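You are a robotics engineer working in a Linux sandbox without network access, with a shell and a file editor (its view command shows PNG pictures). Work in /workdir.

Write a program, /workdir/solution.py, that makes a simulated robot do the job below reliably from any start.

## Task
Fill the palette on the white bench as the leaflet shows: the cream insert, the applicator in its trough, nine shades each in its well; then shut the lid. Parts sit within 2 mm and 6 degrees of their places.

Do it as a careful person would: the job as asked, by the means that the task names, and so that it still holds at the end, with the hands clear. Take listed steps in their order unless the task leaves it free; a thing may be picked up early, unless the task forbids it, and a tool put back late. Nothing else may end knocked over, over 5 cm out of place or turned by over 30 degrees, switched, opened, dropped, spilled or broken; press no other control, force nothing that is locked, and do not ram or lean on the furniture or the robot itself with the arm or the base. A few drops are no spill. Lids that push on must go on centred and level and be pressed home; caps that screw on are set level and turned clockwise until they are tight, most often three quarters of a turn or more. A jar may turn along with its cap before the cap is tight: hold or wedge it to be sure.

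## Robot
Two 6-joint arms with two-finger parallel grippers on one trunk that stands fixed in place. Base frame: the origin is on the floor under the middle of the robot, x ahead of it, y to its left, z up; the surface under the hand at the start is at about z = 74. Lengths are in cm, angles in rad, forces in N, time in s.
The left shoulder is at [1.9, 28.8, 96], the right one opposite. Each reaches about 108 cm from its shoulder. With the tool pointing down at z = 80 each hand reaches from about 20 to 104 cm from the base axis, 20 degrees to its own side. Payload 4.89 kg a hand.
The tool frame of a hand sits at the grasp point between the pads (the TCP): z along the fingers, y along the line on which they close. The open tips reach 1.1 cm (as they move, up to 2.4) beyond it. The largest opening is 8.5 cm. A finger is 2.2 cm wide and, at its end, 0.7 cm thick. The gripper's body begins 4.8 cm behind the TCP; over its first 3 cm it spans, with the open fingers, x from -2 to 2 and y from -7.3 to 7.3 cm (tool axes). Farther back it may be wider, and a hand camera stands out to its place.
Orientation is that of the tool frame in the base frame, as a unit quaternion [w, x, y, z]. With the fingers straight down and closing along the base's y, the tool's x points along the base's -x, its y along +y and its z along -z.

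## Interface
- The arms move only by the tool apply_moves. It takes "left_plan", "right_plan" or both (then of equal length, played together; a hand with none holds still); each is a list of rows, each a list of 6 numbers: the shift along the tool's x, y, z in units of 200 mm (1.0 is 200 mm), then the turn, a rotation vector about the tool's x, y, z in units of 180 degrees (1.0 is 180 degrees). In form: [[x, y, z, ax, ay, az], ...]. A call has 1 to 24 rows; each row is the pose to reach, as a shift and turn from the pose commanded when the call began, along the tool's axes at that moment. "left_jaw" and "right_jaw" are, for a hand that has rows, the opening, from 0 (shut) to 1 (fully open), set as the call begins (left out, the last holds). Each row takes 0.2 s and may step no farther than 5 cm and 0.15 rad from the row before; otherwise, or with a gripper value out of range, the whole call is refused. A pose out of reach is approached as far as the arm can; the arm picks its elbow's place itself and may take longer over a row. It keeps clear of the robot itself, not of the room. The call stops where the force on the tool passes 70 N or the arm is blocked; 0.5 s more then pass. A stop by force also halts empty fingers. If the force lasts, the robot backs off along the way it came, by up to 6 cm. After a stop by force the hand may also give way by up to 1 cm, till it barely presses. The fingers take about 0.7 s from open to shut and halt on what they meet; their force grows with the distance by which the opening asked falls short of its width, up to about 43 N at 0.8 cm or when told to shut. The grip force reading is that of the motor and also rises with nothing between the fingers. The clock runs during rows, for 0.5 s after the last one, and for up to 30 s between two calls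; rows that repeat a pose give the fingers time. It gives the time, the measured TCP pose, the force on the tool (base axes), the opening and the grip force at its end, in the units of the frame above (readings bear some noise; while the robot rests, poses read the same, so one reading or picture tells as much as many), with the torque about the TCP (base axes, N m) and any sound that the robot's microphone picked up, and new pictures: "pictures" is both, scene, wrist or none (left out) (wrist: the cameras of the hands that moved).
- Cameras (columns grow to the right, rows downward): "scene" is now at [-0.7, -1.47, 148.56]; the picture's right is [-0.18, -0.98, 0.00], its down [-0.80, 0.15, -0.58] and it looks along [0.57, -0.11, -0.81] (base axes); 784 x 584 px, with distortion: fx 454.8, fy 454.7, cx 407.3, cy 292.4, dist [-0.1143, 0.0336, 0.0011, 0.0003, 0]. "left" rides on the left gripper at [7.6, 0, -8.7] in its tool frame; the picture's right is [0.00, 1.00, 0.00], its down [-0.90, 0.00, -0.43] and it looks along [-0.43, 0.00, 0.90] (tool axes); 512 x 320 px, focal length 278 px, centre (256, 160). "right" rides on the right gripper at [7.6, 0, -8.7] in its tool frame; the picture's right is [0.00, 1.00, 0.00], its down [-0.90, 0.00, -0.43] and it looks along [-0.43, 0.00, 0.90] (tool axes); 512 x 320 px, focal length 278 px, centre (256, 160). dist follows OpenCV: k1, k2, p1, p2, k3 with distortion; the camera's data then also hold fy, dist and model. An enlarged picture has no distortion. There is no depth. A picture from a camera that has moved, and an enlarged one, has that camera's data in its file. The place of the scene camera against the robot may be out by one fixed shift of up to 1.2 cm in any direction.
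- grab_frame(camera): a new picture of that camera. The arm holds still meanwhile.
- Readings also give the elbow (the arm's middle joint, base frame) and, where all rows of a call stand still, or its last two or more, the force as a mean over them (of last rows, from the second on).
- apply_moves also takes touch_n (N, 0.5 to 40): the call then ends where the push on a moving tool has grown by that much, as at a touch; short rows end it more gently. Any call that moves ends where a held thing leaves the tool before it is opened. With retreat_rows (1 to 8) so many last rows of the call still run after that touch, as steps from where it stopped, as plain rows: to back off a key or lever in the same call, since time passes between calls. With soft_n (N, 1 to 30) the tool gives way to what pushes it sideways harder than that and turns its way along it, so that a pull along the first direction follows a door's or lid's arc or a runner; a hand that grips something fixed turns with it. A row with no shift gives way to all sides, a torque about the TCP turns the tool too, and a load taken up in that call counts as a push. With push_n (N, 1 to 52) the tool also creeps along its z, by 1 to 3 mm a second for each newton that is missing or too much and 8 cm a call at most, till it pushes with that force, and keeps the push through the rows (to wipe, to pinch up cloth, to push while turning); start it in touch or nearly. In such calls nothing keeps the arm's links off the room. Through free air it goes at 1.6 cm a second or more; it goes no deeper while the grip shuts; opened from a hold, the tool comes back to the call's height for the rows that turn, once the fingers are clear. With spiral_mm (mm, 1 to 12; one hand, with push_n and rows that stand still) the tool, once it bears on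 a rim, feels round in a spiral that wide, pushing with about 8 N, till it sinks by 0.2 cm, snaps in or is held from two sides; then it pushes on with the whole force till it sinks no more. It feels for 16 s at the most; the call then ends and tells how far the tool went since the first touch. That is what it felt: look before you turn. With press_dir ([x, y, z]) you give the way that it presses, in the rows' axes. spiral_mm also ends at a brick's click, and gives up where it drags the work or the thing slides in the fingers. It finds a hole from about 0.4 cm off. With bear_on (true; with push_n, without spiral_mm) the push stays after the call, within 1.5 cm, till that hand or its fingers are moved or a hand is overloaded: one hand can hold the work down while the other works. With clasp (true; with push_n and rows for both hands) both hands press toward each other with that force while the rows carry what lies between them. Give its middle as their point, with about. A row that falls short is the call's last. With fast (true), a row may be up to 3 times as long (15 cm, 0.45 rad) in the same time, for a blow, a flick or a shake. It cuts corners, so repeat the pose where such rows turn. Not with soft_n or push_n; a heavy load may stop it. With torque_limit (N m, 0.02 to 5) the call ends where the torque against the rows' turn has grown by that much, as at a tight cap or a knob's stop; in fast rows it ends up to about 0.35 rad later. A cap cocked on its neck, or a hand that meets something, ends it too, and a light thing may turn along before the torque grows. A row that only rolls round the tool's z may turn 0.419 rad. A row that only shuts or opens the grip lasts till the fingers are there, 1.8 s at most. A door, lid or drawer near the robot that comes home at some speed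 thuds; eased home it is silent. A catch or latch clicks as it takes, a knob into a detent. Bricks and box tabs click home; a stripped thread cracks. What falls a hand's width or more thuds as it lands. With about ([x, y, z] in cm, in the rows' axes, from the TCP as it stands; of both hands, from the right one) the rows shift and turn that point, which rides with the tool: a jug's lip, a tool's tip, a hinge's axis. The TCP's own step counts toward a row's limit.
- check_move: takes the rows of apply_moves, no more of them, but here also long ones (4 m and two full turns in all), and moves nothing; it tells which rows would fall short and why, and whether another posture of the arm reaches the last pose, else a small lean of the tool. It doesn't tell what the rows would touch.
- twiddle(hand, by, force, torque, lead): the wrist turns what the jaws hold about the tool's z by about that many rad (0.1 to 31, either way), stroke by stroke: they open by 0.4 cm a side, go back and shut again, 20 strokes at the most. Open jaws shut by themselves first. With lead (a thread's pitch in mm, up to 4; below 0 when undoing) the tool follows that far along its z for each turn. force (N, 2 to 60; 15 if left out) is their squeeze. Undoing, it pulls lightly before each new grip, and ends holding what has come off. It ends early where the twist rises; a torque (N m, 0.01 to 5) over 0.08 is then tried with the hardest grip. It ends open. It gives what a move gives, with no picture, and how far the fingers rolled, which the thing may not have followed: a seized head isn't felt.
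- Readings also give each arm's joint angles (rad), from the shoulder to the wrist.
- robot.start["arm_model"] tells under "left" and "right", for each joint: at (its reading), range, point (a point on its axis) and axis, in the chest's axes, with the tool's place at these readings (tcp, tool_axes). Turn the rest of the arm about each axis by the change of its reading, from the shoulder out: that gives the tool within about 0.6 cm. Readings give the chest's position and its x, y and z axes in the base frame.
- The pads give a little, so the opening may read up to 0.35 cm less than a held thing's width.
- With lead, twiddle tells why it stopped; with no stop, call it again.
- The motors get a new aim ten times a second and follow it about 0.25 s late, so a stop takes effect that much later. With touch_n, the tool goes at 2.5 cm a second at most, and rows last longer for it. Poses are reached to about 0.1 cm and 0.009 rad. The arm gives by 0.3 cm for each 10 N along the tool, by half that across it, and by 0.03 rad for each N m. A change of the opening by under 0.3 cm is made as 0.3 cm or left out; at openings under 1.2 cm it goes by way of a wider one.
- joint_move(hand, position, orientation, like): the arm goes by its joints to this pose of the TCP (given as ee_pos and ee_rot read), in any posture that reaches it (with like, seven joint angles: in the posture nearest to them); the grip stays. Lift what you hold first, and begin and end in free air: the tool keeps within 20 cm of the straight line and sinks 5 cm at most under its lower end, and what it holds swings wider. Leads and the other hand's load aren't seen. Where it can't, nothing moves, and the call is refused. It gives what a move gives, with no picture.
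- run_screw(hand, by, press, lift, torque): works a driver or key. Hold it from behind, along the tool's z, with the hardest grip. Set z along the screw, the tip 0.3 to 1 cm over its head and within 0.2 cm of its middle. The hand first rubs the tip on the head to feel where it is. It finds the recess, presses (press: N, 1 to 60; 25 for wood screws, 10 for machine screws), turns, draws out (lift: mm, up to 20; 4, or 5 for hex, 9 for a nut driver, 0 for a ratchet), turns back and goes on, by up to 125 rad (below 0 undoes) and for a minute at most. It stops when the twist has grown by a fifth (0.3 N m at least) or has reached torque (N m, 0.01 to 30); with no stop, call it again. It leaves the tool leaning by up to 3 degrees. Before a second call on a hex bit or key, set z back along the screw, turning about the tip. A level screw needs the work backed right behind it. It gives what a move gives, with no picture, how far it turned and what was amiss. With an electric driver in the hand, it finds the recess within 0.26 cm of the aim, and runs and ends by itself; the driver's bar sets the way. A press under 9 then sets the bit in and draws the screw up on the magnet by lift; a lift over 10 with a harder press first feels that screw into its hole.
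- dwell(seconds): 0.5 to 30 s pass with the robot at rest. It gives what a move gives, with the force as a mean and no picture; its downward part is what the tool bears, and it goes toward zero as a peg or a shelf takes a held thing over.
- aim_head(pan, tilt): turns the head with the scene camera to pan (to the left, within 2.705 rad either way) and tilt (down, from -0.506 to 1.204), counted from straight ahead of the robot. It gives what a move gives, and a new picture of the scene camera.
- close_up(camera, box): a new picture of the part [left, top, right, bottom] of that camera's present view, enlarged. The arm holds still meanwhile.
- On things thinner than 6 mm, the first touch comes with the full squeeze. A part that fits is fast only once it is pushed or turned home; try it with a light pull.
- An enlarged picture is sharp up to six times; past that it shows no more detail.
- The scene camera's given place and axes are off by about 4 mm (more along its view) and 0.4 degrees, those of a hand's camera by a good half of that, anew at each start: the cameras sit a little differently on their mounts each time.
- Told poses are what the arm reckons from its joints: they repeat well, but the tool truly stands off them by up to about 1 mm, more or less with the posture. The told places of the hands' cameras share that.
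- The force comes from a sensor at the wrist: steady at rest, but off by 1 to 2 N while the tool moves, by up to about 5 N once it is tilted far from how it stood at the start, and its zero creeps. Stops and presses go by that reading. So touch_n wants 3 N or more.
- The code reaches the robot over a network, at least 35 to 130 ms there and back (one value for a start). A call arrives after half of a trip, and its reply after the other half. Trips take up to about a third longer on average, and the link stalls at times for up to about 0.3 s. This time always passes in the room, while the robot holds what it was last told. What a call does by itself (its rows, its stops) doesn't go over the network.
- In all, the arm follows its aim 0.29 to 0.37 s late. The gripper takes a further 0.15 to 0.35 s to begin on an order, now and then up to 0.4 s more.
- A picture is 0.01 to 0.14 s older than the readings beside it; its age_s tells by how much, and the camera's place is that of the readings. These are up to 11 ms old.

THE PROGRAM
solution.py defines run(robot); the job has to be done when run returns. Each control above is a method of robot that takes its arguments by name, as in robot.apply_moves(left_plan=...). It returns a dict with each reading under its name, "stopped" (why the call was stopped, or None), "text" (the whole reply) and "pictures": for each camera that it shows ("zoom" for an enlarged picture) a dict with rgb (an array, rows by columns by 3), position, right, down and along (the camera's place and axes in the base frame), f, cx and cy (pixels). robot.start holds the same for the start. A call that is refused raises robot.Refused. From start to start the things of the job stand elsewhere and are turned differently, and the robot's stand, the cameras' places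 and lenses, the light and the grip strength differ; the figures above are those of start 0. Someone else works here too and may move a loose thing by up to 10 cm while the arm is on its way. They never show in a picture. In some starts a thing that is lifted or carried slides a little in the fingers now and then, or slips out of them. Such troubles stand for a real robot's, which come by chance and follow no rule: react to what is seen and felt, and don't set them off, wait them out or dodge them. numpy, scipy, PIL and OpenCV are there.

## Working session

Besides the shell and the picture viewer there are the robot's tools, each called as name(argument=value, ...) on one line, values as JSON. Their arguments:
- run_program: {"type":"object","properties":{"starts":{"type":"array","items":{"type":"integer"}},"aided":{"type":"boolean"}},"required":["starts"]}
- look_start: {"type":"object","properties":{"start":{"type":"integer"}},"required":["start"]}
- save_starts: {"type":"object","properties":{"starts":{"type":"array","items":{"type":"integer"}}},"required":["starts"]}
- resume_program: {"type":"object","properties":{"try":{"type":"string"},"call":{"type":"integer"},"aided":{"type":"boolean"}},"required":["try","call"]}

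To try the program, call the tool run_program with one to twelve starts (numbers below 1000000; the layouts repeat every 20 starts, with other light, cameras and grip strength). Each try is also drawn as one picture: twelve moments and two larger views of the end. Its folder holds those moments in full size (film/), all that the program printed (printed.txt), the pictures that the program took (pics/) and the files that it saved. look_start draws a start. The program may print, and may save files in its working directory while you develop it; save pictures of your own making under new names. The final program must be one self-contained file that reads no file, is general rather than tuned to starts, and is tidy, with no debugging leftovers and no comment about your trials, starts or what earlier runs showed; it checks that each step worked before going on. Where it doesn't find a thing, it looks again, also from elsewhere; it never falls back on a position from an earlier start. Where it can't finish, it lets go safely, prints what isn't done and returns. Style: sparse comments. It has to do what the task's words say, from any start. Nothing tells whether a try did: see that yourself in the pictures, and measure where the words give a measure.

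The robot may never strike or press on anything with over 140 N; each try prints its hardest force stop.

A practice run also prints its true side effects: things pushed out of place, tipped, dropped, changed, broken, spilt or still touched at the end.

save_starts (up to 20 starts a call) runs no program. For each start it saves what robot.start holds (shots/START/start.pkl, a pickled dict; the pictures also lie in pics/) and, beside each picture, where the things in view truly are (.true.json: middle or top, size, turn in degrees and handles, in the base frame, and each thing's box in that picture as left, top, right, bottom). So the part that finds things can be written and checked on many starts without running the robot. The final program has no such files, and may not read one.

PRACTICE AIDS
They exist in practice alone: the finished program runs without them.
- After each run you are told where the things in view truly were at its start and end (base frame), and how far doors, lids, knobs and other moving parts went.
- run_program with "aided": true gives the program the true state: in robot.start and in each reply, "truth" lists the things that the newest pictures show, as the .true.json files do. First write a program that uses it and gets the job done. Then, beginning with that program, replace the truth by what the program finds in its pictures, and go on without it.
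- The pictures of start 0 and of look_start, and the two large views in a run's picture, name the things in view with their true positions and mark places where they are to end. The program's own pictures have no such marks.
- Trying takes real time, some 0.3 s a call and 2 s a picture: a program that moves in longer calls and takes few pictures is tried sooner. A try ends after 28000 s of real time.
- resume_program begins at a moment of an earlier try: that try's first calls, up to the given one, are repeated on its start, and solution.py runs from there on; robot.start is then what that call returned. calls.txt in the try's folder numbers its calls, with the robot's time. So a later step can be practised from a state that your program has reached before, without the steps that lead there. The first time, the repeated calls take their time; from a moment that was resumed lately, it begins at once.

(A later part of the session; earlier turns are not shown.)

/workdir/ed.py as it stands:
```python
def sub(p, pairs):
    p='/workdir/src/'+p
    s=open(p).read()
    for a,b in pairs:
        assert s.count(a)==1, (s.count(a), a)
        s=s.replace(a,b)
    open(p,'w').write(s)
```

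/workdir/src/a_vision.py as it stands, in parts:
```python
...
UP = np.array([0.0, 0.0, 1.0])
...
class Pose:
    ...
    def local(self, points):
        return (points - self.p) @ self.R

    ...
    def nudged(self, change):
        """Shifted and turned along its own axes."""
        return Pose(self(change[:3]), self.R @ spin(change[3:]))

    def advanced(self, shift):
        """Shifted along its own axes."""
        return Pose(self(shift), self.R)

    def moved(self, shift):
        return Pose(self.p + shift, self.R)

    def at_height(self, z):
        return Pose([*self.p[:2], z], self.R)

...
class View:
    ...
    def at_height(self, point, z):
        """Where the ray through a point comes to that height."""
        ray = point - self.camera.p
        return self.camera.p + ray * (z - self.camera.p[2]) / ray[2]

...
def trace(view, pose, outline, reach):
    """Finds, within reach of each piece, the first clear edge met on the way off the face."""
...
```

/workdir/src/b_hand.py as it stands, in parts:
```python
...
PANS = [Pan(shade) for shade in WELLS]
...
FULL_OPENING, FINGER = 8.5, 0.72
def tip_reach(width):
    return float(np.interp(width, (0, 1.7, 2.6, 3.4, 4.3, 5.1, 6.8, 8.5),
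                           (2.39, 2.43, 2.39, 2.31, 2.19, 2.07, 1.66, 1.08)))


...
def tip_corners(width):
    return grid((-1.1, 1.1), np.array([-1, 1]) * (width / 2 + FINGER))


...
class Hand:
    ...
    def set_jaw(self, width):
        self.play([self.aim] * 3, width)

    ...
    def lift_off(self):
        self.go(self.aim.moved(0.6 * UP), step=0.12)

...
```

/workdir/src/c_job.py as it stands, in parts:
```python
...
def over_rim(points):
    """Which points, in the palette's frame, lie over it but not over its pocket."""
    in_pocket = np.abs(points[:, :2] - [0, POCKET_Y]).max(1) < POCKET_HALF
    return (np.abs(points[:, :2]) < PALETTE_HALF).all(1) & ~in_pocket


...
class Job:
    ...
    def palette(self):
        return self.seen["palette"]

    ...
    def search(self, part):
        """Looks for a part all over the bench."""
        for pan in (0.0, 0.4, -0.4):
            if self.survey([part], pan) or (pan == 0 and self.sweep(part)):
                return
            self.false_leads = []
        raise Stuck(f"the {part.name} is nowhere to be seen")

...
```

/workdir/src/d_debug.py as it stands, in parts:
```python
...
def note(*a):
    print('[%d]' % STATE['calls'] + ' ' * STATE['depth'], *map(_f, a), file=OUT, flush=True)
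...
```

```bash
cd /workdir && sed -n 331,730p src/c_job.py; cat src/d_debug.py; cat build.sh
```

```text
                if (facing := [view for view in views if view.faces(guess)])]
        fits = [(part.upright(pose), share) for pose, share in fits
                if part not in PANS or any(part.likeness(view, pose) for view in views)]
        pose, share = best_of(fits + [(None, 0.0)])
        if part is INSERT and 0.4 < share < 0.9:
            # The wells repeat, so a fit that is one well off looks nearly right.
            return best_of([fit(views, part.outline, pose.advanced(well), spread, reach, slack)
                            for well in WELLS.values()])
        return pose, share

    def locate(self, hand, part, yaw, closely):
        """Measures a part from over the lid, if need be from several sides. Gives the views that show it."""
        centre, size = self.seen[part.name].p, max(part.half)
        if not closely:
            view = self.look_down(hand, centre, yaw, size + 2.8, past=4 - size * 0.6)
            match = part.spot(view, centre, 2.8, self.avoided(part))
            if match and match[0] > 0.6:
                pose, share = fit([view], part.outline, match[1], (0.3, 0.3, 1.0, 0.01, 0.01, 0.1))
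                if share > 0.6:
                    self.seen[part.name] = part.upright(pose)
                    return [view]
        centre = np.array([*centre[:2], hand.rim])
        views = [self.look_down(hand, centre, turn, size + 4.5, past=-2) for turn in hand.sides]
        guesses = [Pose(view.at_height(match[1].p, hand.rim + height), match[1].R)
                   for view, leaning in itertools.product(views, (False, True))
                   if (match := part.spot(view, centre, 4.5, self.avoided(part), leaning))
                   for height in (-0.7, -0.1, 0.5)]
        pose, share = self.measure(part, views, guesses)
        if share < part.agreement:
            return []
        self.seen[part.name] = pose
        return views

    def on_perch(self, hand, part, view, pose):
        """The finer pose of a part that rests in its tray as it should, else the pose as it is."""
        if not self.is_perched(hand, part, pose):
            return pose
        start = Pose.level(view.at_height(pose.p, hand.rim + part.perch), pose.yaw)
        level, share = fit([view], part.outline, start, LEVEL, 0.15)
        return level if share > 0.6 else pose

    def is_sunk(self, hand, part, pose):
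        """Whether a part lies down in its place, where the fingers can't take it."""
        place = self.place_of(hand, part)
        if part is APPLICATOR:
            return apart(pose.p, place.p) < 0.6 and pose.p[2] < hand.rim and pose.tilt < 0.04
        return apart(pose.p, place.p) < 0.12 and pose.p[2] + part.half[0] * pose.tilt < place.p[2] + 0.19

    def pick(self, part, fumbled):
        """Finds a part and grips it. Gives the hand and the part's pose in it."""
        shifts, missed, self.false_leads = 0, [], []
        if part.name not in self.seen:
            self.search(part)
        last_seen, failures = self.seen[part.name].p, 0
        for attempt in range(16):
            hand = self.hand_for(self.seen[part.name].p)
            options, views = self.grips(hand, part, self.seen[part.name], self.palette), []
            if options or fumbled:
                views = self.locate(hand, part, options[0].yaw if options else 0.0, fumbled or attempt > 2)
                failures = 0 if views else failures + 1
                if not views:
                    self.false_leads += [(part.name, self.seen[part.name].p)] * (failures > 1)
                    if not self.look_around(hand, part, last_seen):
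                        self.search(part)
                    continue
                last_seen = self.seen[part.name].p
                options = self.grips(hand, part, self.seen[part.name], self.palette, missed, views)
            pose = self.seen[part.name]
            if fumbled and self.is_sunk(hand, part, pose):
                return hand, None
            if not options:
                self.make_room(hand, lambda palette: self.grips(hand, part, pose, palette, missed, views), shifts)
                shifts += 1
                continue
            top = max(part.corners(pose)[:, 2].max(), hand.rim + 0.5)
            above = tips_at(np.array([*pose.p[:2], top + 1.5]), options[0].yaw, part.opening)
            if not self.fly(hand, above, width=part.opening):
                self.measure_palette(hand)
                continue
            near = hand.look(pose.p, max(part.half) + 1)
            if near.faces(pose):
                pose, share = self.measure(part, [*views, near], [pose])
                if share < 0.65 or fit([near], part.outline, pose, LEVEL, 0.15)[1] < 0.5:
                    continue
                self.seen[part.name] = pose = self.on_perch(hand, part, near, pose)
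            options = self.grips(hand, part, pose, self.palette, missed, views)
            options = [goal for goal in options if abs(goal.yaw - above.yaw) < 0.3]
            if options:
                missed.append(options[0])
                if held := self.grip(hand, part, pose, options[0], 0.24 if len(missed) < 4 else 0.12):
                    return hand, held
        raise Stuck(f"the {part.name} can't be picked up")

    def grip(self, hand, part, pose, goal, least):
        """Takes a part if the fingertips get at least that far down its sides. Gives its pose in the hand."""
        above = goal.advanced(UP * (part.depth + 0.5 + np.sin(min(pose.tilt, 0.6))))
        hand.go(above.at_height(max(above.p[2], hand.aim.p[2])), above)
        hand.feel_to(goal)
        raised = 0.0 if part.leans_much(pose) else pose.tilt
        if hand.pose.local(pose.p)[2] + raised + tip_reach(part.width) > least:
            hand.set_jaw(part.squeeze)
            if hand.holds(part):
                held = hand.pose.inverse() @ pose
                held = Pose.leaning([held.p[0], hand.middle, held.p[2]], 0, held.swing)
                return self.in_hand(hand, hand.look_at_load(part), part, held, GRIPPED)
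            hand.set_jaw(part.opening)
        return None

    # ------------------------------------------------------------ putting in

    def in_hand(self, hand, view, part, held, spread):
        """Measures the held part anew. Once gripped, it can only slide down or tip in the fingers."""
        expected = hand.pose @ held
        pose, share = fit([view], part.held_outline, expected, spread, 0.25)
        if share < 0.6:
            starts = [expected.moved(-slide * UP).nudged(np.r_[0, 0, 0, 0, lean, 0])
                      for slide in (0.2, 0.5, -0.2) for lean in (0, -0.3, 0.3)]
            spread = (*spread[:4], 0.15, spread[5])
            pose, share = best_of([fit([view], part.held_outline, start, spread, 0.25) for start in starts])
            if share < 0.7:
                return held
        held = hand.pose.inverse() @ pose
        hand.middles.append(held.p[1])
        return Pose([held.p[0], hand.middle, held.p[2]], held.R)

    def find_place(self, hand, view, part):
        """Measures a part's place on the edges around it. None if they aren't where they were."""
        base = INSERT if part in PANS else PALETTE
        expected = self.place_of(hand, base)
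        pose, share = fit([view], base.outline, expected, LEVEL)
        if share < 0.92:
            starts = [expected.advanced(shift) for shift in grid(*[(0, -0.35, 0.35)] * 2)]
            pose, share = best_of([fit([view], base.outline, start, LEVEL) for start in starts])
        if share < (0.85 if base is INSERT else 0.65):
            return None
        return pose @ expected.inverse() @ self.place_of(hand, part)

    def follow(self, hand, part, place):
        """Takes note of where the palette stands, from where a part's place was found."""
        self.seen["palette"] = mean_pose([place @ self.place_of(hand, part).inverse() @ self.place_of(hand, PALETTE)])

    def sight(self, hand, part, held):
        """Measures the held part and its place from close by. Gives the part's pose and whether the place shows."""
        view = hand.look_at_load(part)
        held = self.in_hand(hand, view, part, held, SLID)
        if part not in PANS:
            view = hand.look()
        place = self.find_place(hand, view.hidden_by(part.boxes(held)), part)
        if place:
            self.follow(hand, part, place)
        return held, place is not None

    def stand_over(self, hand, part, held, yaw, height):
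        """The hand's pose that has the part level over its place and nothing lower than `height` over the rim."""
        place = self.place_of(hand, part)
        yaw += wrap(place.yaw - held.yaw - yaw, part.period) if part.period else 0.0
        axes = spin(UP * yaw) @ spin(-held.swing * part.leans_much(held))
        middle = axes @ held(UP * sum(part.heights) / 2)
        return Pose([*(place.p - middle)[:2], hand.rim + height - hand.lowest(axes, part, held)], axes)

    def line_up(self, hand, part, held, yaw):
        """Lowers a part to just over its place and trims its stand on what the camera shows."""
        goal = self.stand_over(hand, part, held, yaw, DROP_HEIGHT)
        hand.go(goal.at_height(hand.aim.p[2]))
        hand.go(goal.moved(0.6 * UP), step=1)
        if hand.feel_down_to(goal.p[2], 0.15):
            return False, held
        for _ in range(3):
            hand.settle(goal, 0.035)
            if not hand.holds(part):
                break
            if part is not INSERT:
                held, _ = self.sight(hand, part, held)
            goal = self.stand_over(hand, part, held, yaw, DROP_HEIGHT)
            error = hand.pose.change_to(goal)
            if np.hypot(*error[:2]) < 0.04 and abs(error[5]) * part.half[0] < 0.04 and abs(error[2]) < 0.05:
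                break
        return hand.holds(part), held

    def put_in(self, hand, part, held):
        """Carries a part to its place and lets it go there, unless it is lost on the way."""
        for _ in range(6):
            if hand.holds(part):
                hand.go_to_height(hand.rim + CARRY_HEIGHT - hand.lowest(hand.aim.R, part, held), step=0.6)
            if not hand.holds(part):
                return
            yaw = yaws_like(self.palette.yaw, part.period or QUARTER)[0]
            lookout = self.stand_over(hand, part, held, yaw, CARRY_HEIGHT)
            if not self.carry(hand, part, held, lookout):
                continue
            if part is INSERT:
                # Right over the pocket, the insert would hide its edges.
                aside = np.copysign(1.0, -lookout.R[:, 1] @ self.palette.R[:, 1])
                hand.go(lookout.moved(spin(UP * yaw) @ [0.9, aside, -0.6]), step=1, rest=1)
            held, found = self.sight(hand, part, held)
            if not found or PALETTE.rim_share(hand.look().hidden_by(part.boxes(held)), self.palette) < 0.6:
                self.measure_palette(hand, part.boxes(held))
                self.fly(hand, self.stand_over(hand, part, held, yaw, CARRY_HEIGHT))
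                continue
            ready, held = self.line_up(hand, part, held, yaw)
            if ready:
                if part is INSERT:
                    hand.feel_down_to(hand.aim.p[2] - 0.1 - POCKET_DEPTH)
                hand.set_jaw(part.loose)
                return
        raise Stuck(f"the {part.name} can't be brought to its place")

    def inspect(self, hand, part, half):
        """Views of a part's place from three sides, each set right on the edges around that place."""
        for _ in range(2):
            views = [self.look_down(hand, self.place_of(hand, part).p, yaw, half, past=-3) for yaw in hand.sides]
            found = {view: place for view in views if (place := self.find_place(hand, view, part))}
            if len(found) > 1:
                self.follow(hand, part, mean_pose(list(found.values())))
                for view, place in found.items():
                    view.camera = self.place_of(hand, part) @ place.inverse() @ view.camera
                return list(found)
            self.measure_palette(hand)
        return []

    def check(self, hand, part, views):
        """A part's pose in the views, or None if it isn't near its place."""
        place = self.place_of(hand, part)
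        if part is APPLICATOR:
            pose, share = best_of([fit(views, part.on_dark, place.advanced(shift), LYING, 0.3, 0.005)
                                   for shift in grid((-0.25, 0.25), (-0.3, 0, 0.3))])
            tilt = part.upright(fit(views, part.on_dark, pose, FREE, 0.3, 0.005)[0]).tilt
            return pose if share > 0.5 and tilt < 0.04 else None
        pose, share = self.measure(part, views, [place], (0.2, 0.2, 0.3, 0.1, 0.1, 0.05), 0.2, 0.005)
        if share < 0.75:
            guesses = [match[1] for view in views if (match := part.spot(view, place.p + 0.2 * UP, 1.5))]
            pose, share = best_of([(pose, share), self.measure(part, views, guesses, FREE, 0.3, 0.005)])
        return pose if share > 0.5 else None

    def is_seated(self, hand, part, pose):
        place = self.place_of(hand, part)
        highest = pose.p[2] + part.half[0] * pose.tilt
        return apart(pose.p, place.p) < (0.14 if part is APPLICATOR else 0.25) and highest < place.p[2] + 0.19

    def shove_home(self, hand, part, pose, place, lower):
        """Narrows the fingers over a well, which shoves a pan that rests on its ribs until it drops in."""
        off = place.local(pose.p)[:2] - PAN_HALF * (place.R.T @ pose.R[:, 2])[:2]
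        yaw = yaws_like(place.yaw + QUARTER * (abs(off[0]) > abs(off[1])), np.pi)[0]
        well = Pose.level(place.p, yaw)
        x, y, _ = well.local(pose.p)
        skew = abs(wrap(pose.yaw - place.yaw, QUARTER)) if part.period else 0.0
        opening = 2 * (PAN_HALF * (np.cos(skew) + np.sin(skew)) + abs(y) + 0.3)
        well = well.advanced([x, -hand.middle, 0])
        height = 0.02 if over_rim(self.palette.local(well(tip_corners(opening)))).any() else -0.05
        goal = well.at_height(hand.rim + height - lower + tip_reach(part.width))
        if self.fly(hand, goal.moved(UP), width=opening):
            hand.settle(goal.moved(0.5 * UP))
            if not hand.feel_down_to(goal.p[2] + 0.08):
                hand.settle(goal, 0.025)
                hand.set_jaw(part.loose)
                hand.set_jaw(opening)

    def roll_home(self, hand, pose, place):
        """Rolls the applicator in its trough with one fingertip; the other hangs outside the palette."""
        yaw, opening = yaws_like(place.yaw, np.pi)[0], 3.4
        x, y, _ = place.local(pose.p)
        start = np.clip(1.5 * y, -0.33, 0.33)
        stroke = np.clip(-np.sign(y) * max(0.4, 2 * abs(y)), -0.36 - start, 0.36 - start)
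        above = tips_at(place([x, start - (opening + FINGER) / 2, 1.2]), yaw, opening)
        if self.fly(hand, above, width=opening) and hand.feel_down_to(above.p[2] - 1.1, 0.06):
            hand.go(hand.aim.moved(-0.1 * UP), rest=1)
            hand.go(hand.aim.moved(stroke * place.R[:, 1]), step=0.1, rest=1)

    def seat(self, hand, part):
        """Checks a part that was let go and nudges it home if need be."""
        for nudges in range(6):
            views = self.inspect(hand, part, max(part.half) + 2)
            pose = self.check(hand, part, views) if views else None
            if pose is None:
                return False
            self.seen[part.name], place = pose, self.place_of(hand, part)
            self.flaws.pop(part, None)
            if self.is_seated(hand, part, pose):
                return True
            if part in PANS and apart(pose.p, place.p) < 1.2 and nudges < 5:
                self.shove_home(hand, part, pose, place, 0.02 * nudges)
            elif part is APPLICATOR:
                if abs(place.local(pose.p)[1]) < 0.1 or nudges == 5:
                    # In its trough it can only be rolled, neither gripped nor slid lengthwise.
                    self.flaws[part] = apart(pose.p, place.p)
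                    return True
                self.roll_home(hand, pose, place)
            else:
                return False
            self.shaken = True

    def fill(self, part, fumbled):
        for tries in range(7):
            self.shaken |= fumbled or tries > 0
            hand, held = self.pick(part, fumbled or tries > 0)
            if held:
                self.put_in(hand, part, held)
                # A hand that loses its load runs on a little.
                overrun = hand.travel * min(1.0, 5 / (np.linalg.norm(hand.travel) + 0.01))
                self.seen[part.name] = Pose.level(hand.pose(held.p) - overrun, hand.pose.yaw).at_height(hand.rim)
                hand.lift_off()
                hand.set_jaw(part.opening)
            if apart(self.seen[part.name].p, self.place_of(hand, part).p) < 3 and self.seat(hand, part):
                self.placed.add(part)
                return
        raise Stuck(f"the {part.name} won't sit in its place")

    def go_over(self):
        """Looks whether the parts put in so far still sit in their places; any that doesn't is to be done again."""
        hand, self.shaken = self.hand_for(self.palette.p), False
        views = self.inspect(hand, INSERT, 8)
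        for part in [part for part in PARTS if part in self.placed]:
            pose = self.check(hand, part, views) if views else None
            if not (pose and self.is_seated(hand, part, pose)) and not self.seat(hand, part):
                self.placed.remove(part)

    # ------------------------------------------------------------ the lid

    def swing_lid(self, hand):
        """Forks the fingers over the lid's edge, lifts it past upright and lets it down."""
        opening, yaw = 5.0, yaws_like(self.palette.yaw, np.pi)[0]

        def fork(degrees, side):
            angle = np.radians(degrees)
            depth = 1.6 if degrees > 45 else min(1.6, opening * np.tan(angle) - 0.3)
            return tips_at(self.palette(lid_edge(angle) - [0, side * (opening / 2 - 0.2), depth]), yaw, opening)

        if not self.fly(hand, fork(140, 0.6), width=opening):
            return
        hand.go(*[fork(degrees, 1) for degrees in range(140, 79, -10)], step=1)
        hand.go(*[fork(degrees, -1) for degrees in (60, 50, 40, 30, 20, 15, 10, 6)], step=0.7)
        hand.go(hand.aim.moved(-1.5 * self.palette.R[:, 1]), step=0.3)

    def press_lid(self, hand):
        """Presses the lid's front until it is home. Tells whether it is."""
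        if self.touch_front(hand, 2.0) is None and not hand.feel_down_to(hand.aim.p[2] - 2.0):
            return False
        if hand.tips < hand.rim + LID_SHUT_HEIGHT / 2:
            return False
        for _ in range(14):
            if hand.lift > 42 or (hand.lift > 10 and hand.clicked and hand.tips < hand.rim + LID_SHUT_HEIGHT + 0.1):
                break
            hand.go(hand.aim.moved(-0.25 * UP), step=0.1, rest=1)
        hand.go(hand.aim.moved(1.5 * UP), step=0.2)
        return hand.feel_down_to(hand.aim.p[2] - 2.0) and abs(hand.tips - hand.rim - LID_SHUT_HEIGHT) < 0.15

    def shut_lid(self):
        for _ in range(3):
            hand = self.hand_for(self.palette(lid_edge(LID_OPEN)))
            self.measure_palette(hand)
            hand.clicked = False
            self.swing_lid(hand)
            if self.press_lid(hand) or self.press_lid(hand):
                return
        raise Stuck("the lid won't shut")

    # ------------------------------------------------------------ the whole

    def do(self):
        self.survey([PALETTE, *PARTS])
        if "palette" not in self.seen:
            self.search(PALETTE)
        handled = set()
        for _ in range(4 * len(PARTS)):
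            if self.shaken and self.placed:
                self.go_over()
            elif self.left_to_do:
                part = self.left_to_do[0]
                self.fill(part, part in handled)
                handled.add(part)
                self.shaken |= not self.left_to_do
            elif np.linalg.norm(self.drawn) > 4:
                self.slide_palette(self.hand_for(self.palette.p), -0.6 * self.drawn)
                self.drawn = np.zeros(3)
            else:
                return self.shut_lid()
        raise Stuck("not all parts stay in their places")

    def let_go(self):
        for hand in self.hands:
            if hand.grip > 5 and hand.width > 0.4:
                hand.feel_down_to(BENCH + tip_reach(hand.width), 0.2)
                hand.set_jaw(hand.width + 1)
            self.park(hand)


def run(robot):
    job = Job(robot)
    try:
        job.do()
    except (Stuck, robot.Refused) as reason:
        undone = [part.name for part in job.left_to_do] + ["lid"]
        print(f"Stopped: {reason}. Not done: {', '.join(undone)}.")
    for part, error in job.flaws.items():
        if error > TOLERANCE:
            print(f"Not done: the {part.name} lies {10 * error:.1f} mm off its place.")
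    job.let_go()


# ======== development only
import pickle, functools, time, traceback
np.set_printoptions(suppress=True, linewidth=200, precision=3)
LOG = []; TRUE = {}; OUT = open('trace.txt', 'w'); STATE = dict(calls=0, depth=0)
def _f(v):
    if isinstance(v, Pose): return '<%.2f %.2f %.2f y%.1f t%.3f>' % (*v.p, np.degrees(v.yaw), v.tilt)
    if isinstance(v, (Part, Hand)): return v.name
    if isinstance(v, View): return 'V%s' % getattr(v, 'n', '')
    if isinstance(v, (tuple, list)): return '(' + ' '.join(map(_f, v)) + ')'
    if isinstance(v, (float, np.floating)): return '%.2f' % v
    if isinstance(v, np.ndarray): return str(v.round(3)) if v.size < 8 else 'arr'
    if isinstance(v, (Job, Outline)): return ''
    return str(v)
def note(*a):
    print('[%d]' % STATE['calls'] + ' ' * STATE['depth'], *map(_f, a), file=OUT, flush=True)
def _wrap(owner, name, before=False):
    raw = owner.__dict__[name] if isinstance(owner, type) else owner[name]
    static = isinstance(raw, staticmethod); fn = raw.__func__ if static else raw
    def w(*a, **k):
        if before: note('>', name, *a)
        STATE['depth'] += 1
        try: r = fn(*a, **k)
        finally: STATE['depth'] -= 1
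        note('<', name, *(() if before else a), '->', r); return r
    if isinstance(owner, type): setattr(owner, name, staticmethod(w) if static else w)
    else: owner[name] = w
for n in 'fill search look_around sweep survey prepare make_room shove_home locate roll_home swing_lid go_over lies_there'.split(): _wrap(Job, n, True)
for n in 'measure measure_palette touch_front on_perch grip in_hand find_place check is_seated press_lid route put_in'.split(): _wrap(Job, n)
_wrap(globals(), 'fit'); _wrap(globals(), 'calibrate'); _wrap(Hand, 'feel_to'); _wrap(Part, 'spot')
_init = View.__init__
def _vinit(self, picture, white=None, mount=np.zeros(6), tool=None, boxes=None):
    _init(self, picture, white, mount, tool, boxes); self.n = len(LOG)
    LOG.append(dict(pic=dict(picture, rgb=cv2.imencode('.png', picture['rgb'])[1]), white=white, mount=mount, tool=tool and (tool.p, tool.R), boxes=boxes))
View.__init__ = _vinit
def true_of(part):
    key = {'insert': 'well insert'}.get(part.name, part.name)
    for n, o in TRUE.items():
        if key in n: return o
_ih = Job.in_hand
def _in(self, hand, view, part, held, spread):
    r = _ih(self, hand, view, part, held, spread); o = true_of(part)
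    if o and part in PANS and spread is SLID:
        ins = true_of(INSERT); yaw = self.palette.yaw
        well = Pose.level(ins['centre'], yaw)(WELLS[part.name])
        note('AIM', hand, part, ((np.array(o['centre']) - well) @ hand.pose.R)[:2], 'tips', hand.tips - hand.rim)
    if o: note('TRUE held', part.name, hand.pose.local(np.array(o['centre']) - UP * sum(part.heights) / 2), 'tilt', o['tilt'], 'est', r)
    return r
Job.in_hand = _in
_settle = Hand.settle
def _s(self, goal, *a):
    c = STATE['calls']; _settle(self, goal, *a); note('settle', STATE['calls'] - c, self.pose.change_to(goal))
Hand.settle = _s
_jaw = Hand.set_jaw
def _j(self, w):
    _jaw(self, w); note('jaw', w, '->', self.width, self.grip, 'lift', self.lift, self.pose)
Hand.set_jaw = _j
class Spy:
    def __init__(s, r): s.r = r; s.start = r.start; s.Refused = r.Refused
    def __getattr__(s, n):
        def call(**k):
            r = getattr(s.r, n)(**k); STATE['calls'] += 1
            for o in r.get('truth', []): TRUE[o['name']] = o
            h = [l for l in r.get('text', '').splitlines() if 'heard' in l or 'short' in l]
            if h or (r.get('stopped') and 'touch_n' not in k): note('!!', (r.get('stopped') or '')[:110], *[x[:150] for x in h])
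            return r
        return call
def _errors():
    pal = TRUE['papaya palette']; ins = true_of(INSERT); out = []
    yaw = np.radians(ins['yaw'] + wrap(pal['yaw'] - ins['yaw'], 90) / 2 + 90 * round((pal['yaw'] - ins['yaw']) / 90))
    F = Pose.level(pal['centre'], yaw)
    for part in [INSERT, APPLICATOR] + PANS:
        o = true_of(part); want = [0, TROUGH_Y, 0.1] if part is APPLICATOR else WELLS.get(part.name, 0) + np.array([0, POCKET_Y, 0.3])
        e = F.local(np.array(o['centre'])) - want
        out.append('%s %.2f%s' % (part.name[:4], np.hypot(*e[:2]), '' if abs(e[2]) < 0.05 else ' z%+.1f' % e[2]))
    return ' '.join(out) + ' pal %s %s' % (pal['centre'][:2], pal['yaw'])
def _end(robot):
    r = robot.grab_frame(camera='scene')
    if 'truth' in r:
        for o in r['truth']: TRUE[o['name']] = o
        note('END', _errors())
_sl = Job.shut_lid
def _shut(self):
    if TRUE: note('BEFORE LID', _errors())
    _sl(self)
Job.shut_lid = _shut
_run = run
def run(robot):
    try: _run(Spy(robot))
    except Exception: print(traceback.format_exc()[-900:])
    try: _end(robot)
    except Exception as e: note('END failed', e)
    pickle.dump(LOG, open('views.pkl', 'wb'))
#!/bin/bash
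# ./build.sh [extra files...]   or  ./build.sh final
cd /workdir
if [ "$1" = final ]; then cat src/a_vision.py src/b_hand.py src/c_job.py > solution.py
else cat src/a_vision.py src/b_hand.py src/c_job.py src/d_debug.py "$@" > solution.py; fi
python3 -m py_compile solution.py && wc -l solution.py
```

```bash
cd /workdir && ls -d */ | head -30; cat tr.sh; cat > aim.py <<'EOF'
import sys,glob,re,numpy as np
rows=[]
for run in sys.argv[1:]:
  for f in sorted(glob.glob(f'/workdir/tries/{run}_*/trace.txt')+glob.glob(f'/workdir/*/{run}_*/trace.txt')):
    last=None
    for l in open(f):
        m=re.search(r'AIM (\w+) (\w+) \[\s*(\S+)\s+(\S+)\s*\] tips (\S+)',l)
        if m: last=(m[1],m[2],float(m[3]),float(m[4].rstrip(']')),float(m[5]))
        if 'jaw 2.68' in l and last: rows.append((f.split('/')[-2],)+last); last=None
rows=sorted(set(rows))
for h in ('left','right'):
    a=np.array([r[3:] for r in rows if r[1]==h])
    if len(a): print(h,len(a),a.mean(0).round(3),a.std(0).round(3))
for s in sorted({r[0] for r in rows}):
  for h in ('left','right'):
    a=np.array([r[3:] for r in rows if r[1]==h and r[0]==s])
    if len(a): print(s,h,len(a),a.mean(0).round(3),a.std(0).round(3))
EOF
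python3 aim.py 038
```

```text
__pycache__/
exp/
pics/
runs/
shots/
src/
src_v1/
src_v2/
src_v3/
src_v4/
start0/
#!/bin/bash
# tr.sh run from to [all]
if [ -z "$4" ]; then F='< fit|< spot'; else F='^$'; fi
grep -Ev "$F" runs/$1/trace.txt | awk -F'[][]' -v a=${2:-0} -v b=${3:-9999} '$2>=a && $2<=b' | sed 's/   */ /g; s/ t0.000//g' | cut -c1-${W:-170}
left 50 [-0.031  0.001  0.051] [0.054 0.048 0.024]
right 40 [-0.028  0.009  0.058] [0.05  0.055 0.025]
038_start100 left 5 [-0.089  0.02   0.044] [0.029 0.018 0.021]
038_start100 right 4 [-0.08  -0.03   0.053] [0.017 0.079 0.018]
038_start104 left 5 [ 0.012 -0.027  0.056] [0.038 0.031 0.02 ]
038_start104 right 4 [0.034 0.037 0.058] [0.033 0.026 0.033]
038_start106 left 5 [-0.047 -0.034  0.036] [0.043 0.048 0.021]
038_start106 right 4 [-0.032  0.042  0.055] [0.041 0.05  0.015]
038_start110 left 5 [-0.025  0.042  0.056] [0.053 0.034 0.021]
038_start110 right 4 [-0.036  0.01   0.078] [0.026 0.036 0.031]
038_start113 left 5 [-0.034  0.007  0.066] [0.023 0.026 0.029]
038_start113 right 4 [0.002 0.025 0.058] [0.033 0.043 0.016]
038_start114 left 5 [0.013 0.012 0.058] [0.026 0.031 0.015]
038_start114 right 4 [-0.018 -0.02   0.078] [0.063 0.037 0.036]
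038_start116 left 5 [-0.072  0.011  0.048] [0.038 0.055 0.032]
038_start116 right 4 [-0.028 -0.024  0.052] [0.04  0.026 0.019]
038_start117 left 5 [-0.051 -0.047  0.044] [0.047 0.059 0.014]
038_start117 right 4 [-0.044 -0.02   0.055] [0.03  0.028 0.011]
038_start118 left 5 [-0.     0.001  0.052] [0.028 0.019 0.023]
038_start118 right 4 [-0.082  0.073  0.048] [0.034 0.056 0.004]
038_start119 left 5 [-0.021  0.024  0.052] [0.079 0.045 0.025]
038_start119 right 4 [ 0.009 -0.     0.042] [0.031 0.033 0.016]
```

```bash
cd /workdir && grep -n "> fill cocoa" runs/038_start117/trace.txt; W=200 ./tr.sh 038_start117 470 640 | grep -E "shove|jaw|settle|check|feel_to|AIM|fill|is_seated" | head -70
```

```text
[470] AIM right berry [-0.094 -0.064] tips 0.06
[471] jaw 2.68 -> 2.64 0.10 lift 0.30 <63.21 3.29 77.66 y6.9>
[473] jaw 3.40 -> 3.45 0.10 lift -0.50 <63.15 3.30 78.20 y6.9>
[481] < check right berry (V125 V126 V127) -> <63.25 3.31 75.07 y-173.0 t0.005>
[481] < is_seated right berry <63.25 3.31 75.07 y-173.0 t0.005> -> True
[481] < fill -> None
[481] > fill cocoa False
[489] < feel_to left <53.73 23.33 77.47 y-0.0> -> False
[490] jaw 2.20 -> 2.61 20.40 lift 0.70 <53.70 23.30 77.48 y-0.1 t0.003>
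[494] AIM left cocoa [-0.126 -0.042] tips 1.37
[498] < feel_to left <59.81 2.81 77.61 y7.1 t0.002> 0.15 -> False
[503] settle 5 [ 0.015 -0.005 0.01 0.006 0.004 -0.002]
[504] AIM left cocoa [-0.017 -0.151] tips 0.04
[505] jaw 2.68 -> 2.67 0.10 lift 1.30 <59.80 2.81 77.62 y7.1 t0.009>
[507] jaw 3.40 -> 3.36 0.00 lift 0.00 <59.77 2.82 78.17 y7.1 t0.007>
[515] < check left cocoa (V134 V135 V136) -> <59.89 2.70 75.21 y-172.9 t0.114>
[515] < is_seated left cocoa <59.89 2.70 75.21 y-172.9 t0.114> -> False
[515] > shove_home left cocoa <59.89 2.70 75.21 y-172.9 t0.114> <59.90 2.88 75.04 y-172.9> 0.00
[524] settle 7 [-0.007 -0.002 0.001 -0.002 0. 0.004]
[525] < feel_to left <59.87 2.87 77.66 y7.0 t0.001> 0.10 -> False
[529] settle 4 [ 0.003 -0.003 0.001 -0.002 -0.004 -0. ]
[530] jaw 2.68 -> 2.67 0.60 lift 2.40 <59.91 2.86 77.67 y7.1 t0.003>
[531] jaw 3.55 -> 3.57 0.10 lift 0.50 <59.90 2.87 77.64 y7.1 t0.003>
[531] < shove_home -> None
[539] < check left cocoa (V137 V138 V139) -> <59.92 2.54 75.22 y-172.9 t0.122>
[539] < is_seated left cocoa <59.92 2.54 75.22 y-172.9 t0.122> -> False
[539] > shove_home left cocoa <59.92 2.54 75.22 y-172.9 t0.122> <59.90 2.88 75.04 y-172.9> 0.02
[548] settle 7 [-0.005 -0.031 -0.009 -0.002 0.006 -0. ]
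[549] < feel_to left <59.88 2.89 77.64 y7.1 t0.003> 0.10 -> False
[556] settle 7 [ 0.031 -0.065 0.001 0.006 0.002 -0. ]
[557] jaw 2.68 -> 2.67 0.10 lift 3.40 <59.88 2.87 77.71 y7.1 t0.006>
[558] jaw 3.87 -> 3.87 0.00 lift 0.90 <59.88 2.88 77.56 y7.1 t0.004>
[558] < shove_home -> None
[566] < check left cocoa (V140 V141 V142) -> <59.95 2.42 75.23 y0.0 t0.132>
[566] < is_seated left cocoa <59.95 2.42 75.23 y0.0 t0.132> -> False
[566] > shove_home left cocoa <59.95 2.42 75.23 y0.0 t0.132> <59.90 2.89 75.04 y-172.9> 0.04
[570] settle 2 [ 0.005 -0.021 -0.049 -0.004 -0.002 0. ]
[571] < feel_to left <59.88 2.89 77.62 y7.1 t0.003> 0.10 -> False
[572] settle 1 [ 0. 0.02 0.011 -0.004 -0.002 0. ]
[573] jaw 2.68 -> 2.67 0.50 lift 3.30 <59.91 2.83 77.69 y7.1 t0.008>
[574] jaw 4.14 -> 4.20 0.00 lift 0.40 <59.91 2.83 77.54 y7.1>
[574] < shove_home -> None
[582] < check left cocoa (V143 V144 V145) -> <59.98 2.42 75.24 y0.2 t0.133>
[582] < is_seated left cocoa <59.98 2.42 75.24 y0.2 t0.133> -> False
[582] > shove_home left cocoa <59.98 2.42 75.24 y0.2 t0.133> <59.90 2.87 75.04 y-172.9> 0.06
[591] settle 7 [-0.03 0.032 0.001 0. 0. 0.004]
[592] < feel_to left <59.95 2.86 77.60 y7.0> 0.10 -> False
[599] settle 7 [-0.073 0.007 -0.029 0. 0. 0.004]
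[600] jaw 2.68 -> 2.67 0.70 lift 3.20 <60.00 2.83 77.69 y7.3 t0.004>
[601] jaw 4.12 -> 4.08 0.00 lift 0.40 <60.00 2.87 77.53 y7.5 t0.006>
[601] < shove_home -> None
[609] < check left cocoa (V146 V147 V148) -> <60.03 2.45 75.24 y-0.0 t0.130>
[609] < is_seated left cocoa <60.03 2.45 75.24 y-0.0 t0.130> -> False
[609] > shove_home left cocoa <60.03 2.45 75.24 y-0.0 t0.130> <59.92 2.89 75.04 y-172.9> 0.08
[616] settle 5 [-0.011 -0.011 0.031 -0.002 0. 0.001]
[617] < feel_to left <59.98 2.89 77.58 y7.0 t0.002> 0.10 -> False
[624] settle 7 [-0.009 0.009 -0.019 -0.002 0. 0.001]
[625] jaw 2.68 -> 2.67 0.10 lift 0.10 <59.98 2.88 77.52 y7.0 t0.003>
[626] jaw 4.09 -> 4.08 0.10 lift 0.20 <59.98 2.87 77.52 y7.0 t0.003>
[626] < shove_home -> None
[634] < check left cocoa (V149 V150 V151) -> <59.94 2.91 75.07 y-173.0 t0.004>
[634] < is_seated left cocoa <59.94 2.91 75.07 y-173.0 t0.004> -> True
[634] < fill -> None
```

```bash
cd /workdir && grep -n "> fill lilac" runs/038_start118/trace.txt; W=200 ./tr.sh 038_start118 380 520 | grep -E "shove|jaw|settle|check|feel_to|AIM|fill|is_seated" | head -70
```

```text
[380] jaw 3.75 -> 3.73 0.00 lift 0.30 <59.73 -12.41 77.63 y43.3 t0.002>
[380] < shove_home -> None
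[388] < check left lilac (V105 V106 V107) -> <60.20 -12.80 75.28 y42.9 t0.148>
[388] < is_seated left lilac <60.20 -12.80 75.28 y42.9 t0.148> -> False
[388] > shove_home left lilac <60.20 -12.80 75.28 y42.9 t0.148> <59.73 -12.33 75.06 y-46.3> 0.02
[397] settle 7 [-0.011 -0.106 -0.035 -0.002 0.001 0.003]
[398] < feel_to left <59.69 -12.26 77.59 y43.7 t0.001> 0.10 -> False
[405] settle 7 [-0.006 -0.014 -0.065 0.004 -0.006 0.003]
[406] jaw 2.68 -> 2.73 0.00 lift 3.50 <59.83 -12.35 77.73 y43.6 t0.008>
[407] jaw 4.56 -> 4.64 0.00 lift 0.20 <59.83 -12.35 77.74 y43.6 t0.006>
[407] < shove_home -> None
[415] < check left lilac (V108 V109 V110) -> <59.65 -12.23 75.20 y-46.0 t0.123>
[415] < is_seated left lilac <59.65 -12.23 75.20 y-46.0 t0.123> -> False
[415] > shove_home left lilac <59.65 -12.23 75.20 y-46.0 t0.123> <59.74 -12.34 75.06 y-46.2> 0.04
[424] settle 7 [ 0.061 0.02 0.015 0.001 -0.002 0.005]
[425] < feel_to left <59.62 -12.21 77.64 y-46.4 t0.002> 0.10 -> False
[428] settle 3 [ 0.011 0.012 -0.015 0.001 -0.002 -0.002]
[429] jaw 2.68 -> 2.73 0.00 lift 0.10 <59.64 -12.22 77.59 y-46.2 t0.002>
[430] jaw 3.24 -> 3.24 0.10 lift 0.20 <59.64 -12.22 77.59 y-46.2 t0.002>
[430] < shove_home -> None
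[438] < check left lilac (V111 V112 V113) -> <59.97 -12.60 75.26 y43.6 t0.142>
[438] < is_seated left lilac <59.97 -12.60 75.26 y43.6 t0.142> -> False
[438] > shove_home left lilac <59.97 -12.60 75.26 y43.6 t0.142> <59.71 -12.35 75.06 y-46.2> 0.06
[445] settle 5 [ 0.02 -0.004 0.005 0.002 -0.001 0.001]
[446] < feel_to left <59.70 -12.33 77.62 y43.7 t0.001> 0.10 -> False
[453] settle 7 [-0.008 -0.005 -0.025 0.002 -0.001 0.001]
[454] jaw 2.68 -> 2.73 0.00 lift 0.00 <59.71 -12.32 77.58 y44.2 t0.006>
[455] jaw 3.93 -> 3.92 0.10 lift 0.00 <59.71 -12.32 77.58 y44.2 t0.006>
[455] < shove_home -> None
[463] < check left lilac (V114 V115 V116) -> <59.69 -12.24 75.10 y-47.0 t0.014>
[463] < is_seated left lilac <59.69 -12.24 75.10 y-47.0 t0.014> -> True
[463] < fill -> None
[470] < check right insert (V117 V118 V119) -> <64.43 -12.42 75.04 y-46.7 t0.001>
[470] < is_seated right insert <64.43 -12.42 75.04 y-46.7 t0.001> -> True
[470] < check right applicator (V117 V118 V119) -> <59.40 -17.26 74.68 y-44.1>
[470] < is_seated right applicator <59.40 -17.26 74.68 y-44.1> -> False
[476] < check right applicator (V120 V121 V122) -> <59.47 -17.24 74.69 y-44.1>
[476] < is_seated right applicator <59.47 -17.24 74.69 y-44.1> -> False
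[479] < feel_to right <57.92 -18.71 77.07 y-46.4 t0.002> 0.06 -> True
[489] < check right applicator (V123 V124 V125) -> <59.60 -17.11 74.69 y-44.1>
[489] < is_seated right applicator <59.60 -17.11 74.69 y-44.1> -> True
[489] < check right ivory (V117 V118 V119) -> <64.54 -7.60 75.08 y-46.6 t0.021>
[489] < is_seated right ivory <64.54 -7.60 75.08 y-46.6 t0.021> -> True
[489] < check right peach (V117 V118 V119) -> <66.91 -10.20 75.12 y-46.6 t0.016>
[489] < is_seated right peach <66.91 -10.20 75.12 y-46.6 t0.016> -> True
[489] < check right lemon (V117 V118 V119) -> <69.17 -12.62 75.23 y-45.0 t0.116>
[489] < is_seated right lemon <69.17 -12.62 75.23 y-45.0 t0.116> -> False
[495] < check right lemon (V126 V127 V128) -> <69.21 -12.57 75.07 y-46.8 t0.008>
[495] < is_seated right lemon <69.21 -12.57 75.07 y-46.8 t0.008> -> True
[495] < check right pink (V117 V118 V119) -> <62.16 -10.01 75.00 y-45.1 t0.147>
[495] < is_seated right pink <62.16 -10.01 75.00 y-45.1 t0.147> -> True
[495] < check right coral (V117 V118 V119) -> <64.36 -12.39 75.12 y-46.7 t0.011>
[495] < is_seated right coral <64.36 -12.39 75.12 y-46.7 t0.011> -> True
[495] < check right marigold (V117 V118 V119) -> <66.68 -14.85 75.17 y-46.6 t0.049>
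[495] < is_seated right marigold <66.68 -14.85 75.17 y-46.6 t0.049> -> False
[501] < check right marigold (V129 V130 V131) -> <66.72 -14.87 75.07 y-46.9 t0.010>
[501] < is_seated right marigold <66.72 -14.87 75.07 y-46.9 t0.010> -> True
[501] < check right lilac (V117 V118 V119) -> <59.60 -12.29 75.16 y-46.6 t0.089>
[501] < is_seated right lilac <59.60 -12.29 75.16 y-46.6 t0.089> -> False
[507] < check right lilac (V132 V133 V134) -> <59.72 -12.36 75.07 y-47.2 t0.021>
[507] < is_seated right lilac <59.72 -12.36 75.07 y-47.2 t0.021> -> True
[513] < check right insert (V135 V136 V137) -> <64.45 -12.43 75.04 y-46.7 t0.002>
[513] < is_seated right insert <64.45 -12.43 75.04 y-46.7 t0.002> -> True
[513] < check right applicator (V135 V136 V137) -> <59.53 -17.15 74.68 y-44.0>
[513] < is_seated right applicator <59.53 -17.15 74.68 y-44.0> -> True
[513] < check right ivory (V135 V136 V137) -> <64.56 -7.61 75.07 y-46.7 t0.021>
[513] < is_seated right ivory <64.56 -7.61 75.07 y-46.7 t0.021> -> True
[513] < check right peach (V135 V136 V137) -> <66.93 -10.21 75.11 y-46.6 t0.018>
[513] < is_seated right peach <66.93 -10.21 75.11 y-46.6 t0.018> -> True
[513] < check right lemon (V135 V136 V137) -> <69.22 -12.66 75.18 y-45.5 t0.105>
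```

```bash
cd /workdir && cp -r src src_v5 && cat ed.py && cat exp/drop.py && cat > t.py <<'EOF'
from ed import sub
sub('c_job.py',[("""        height = 0.02 if over_rim(self.palette.local(well(tip_corners(opening)))).any() else -0.05
        goal = well.at_height(hand.rim + height - lower + tip_reach(part.width))
""","""        raised = over_rim(self.palette.local(well(tip_corners(opening)))).reshape(2, 2).any(0)
        heights = np.where(raised, -0.01, -0.11) - lower
        roll = (heights[1] - heights[0]) / (part.width + FINGER)
        goal = well.at_height(hand.rim + heights.mean()).nudged([0, 0, 0, roll, 0, 0])
        goal = goal.advanced(UP * tip_reach(part.width))
"""),("""                hand.set_jaw(part.loose)
                hand.set_jaw(opening)
""","""                hand.set_jaw(part.loose)
                hand.lift_off()
                hand.set_jaw(opening)
"""),("0.02 * nudges","0.015 * nudges")])
EOF
python3 t.py
cat > exp/off.py <<'EOF'

# aim offsets on the first placing of each pan
_rng = np.random.default_rng(int(time.time()) % 100000); _OFF = {}
_so = Job.stand_over
def _stand(self, hand, part, held, yaw, height):
    r = _so(self, hand, part, held, yaw, height)
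    if part in PANS:
        if part not in _OFF:
            a = _rng.uniform(0, 2 * np.pi); _OFF[part] = _rng.uniform(0.2, 0.4) * np.array([np.cos(a), np.sin(a), 0])
            note('OFFSET', part, _OFF[part] @ self.palette.R)
        r = r.moved(_OFF[part])
    return r
Job.stand_over = _stand
_seat = Job.seat
def _seat2(self, hand, part):
    _OFF[part] = np.zeros(3); return _seat(self, hand, part)
Job.seat = _seat2
EOF
./build.sh exp/off.py
```

```text
def sub(p, pairs):
    p='/workdir/src/'+p
    s=open(p).read()
    for a,b in pairs:
        assert s.count(a)==1, (s.count(a), a)
        s=s.replace(a,b)
    open(p,'w').write(s)

# ======== drop injection
_carry = Job.carry; _dropped = set(); RNG = []
def _dcarry(self, hand, part, held, goal):
    if not RNG: RNG.append(np.random.default_rng(int(self.robot.start['left_ee_pos'][0] * 1000) + SEED))
    rng = RNG[0]
    if part in _dropped or rng.random() > CHANCE:
        _dropped.add(part)
        return _carry(self, hand, part, held, goal)
    _dropped.add(part)
    stops = self.route(hand, goal, np.r_[hand_boxes(hand.width), part.boxes(held)])
    poses = [p for a, b in zip([hand.aim, *stops], stops) for p in between(a, b, 3)]
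    k = int(rng.integers(0, len(poses)))
    for j in range(0, k, 24): hand.play(poses[j:min(k, j + 24)])
    rest = poses[k:k + 3]
    hand.play(rest + rest[-1:] * 2, part.width + 0.35); travel = hand.travel
    for o in self.robot.grab_frame(camera='scene').get('truth', []): TRUE[o['name']] = o
    o = true_of(part); c = np.array(o['centre'])
    note('DROP', part.name, '%d/%d' % (k, len(poses)), 'at', c, 'tilt', o.get('tilt'), 'pal', self.palette.local(c)[:2].round(1), 'hand', hand.pose)
    return False
Job.carry = _dcarry
SEED, CHANCE = 1, 0.6
1578 solution.py
```

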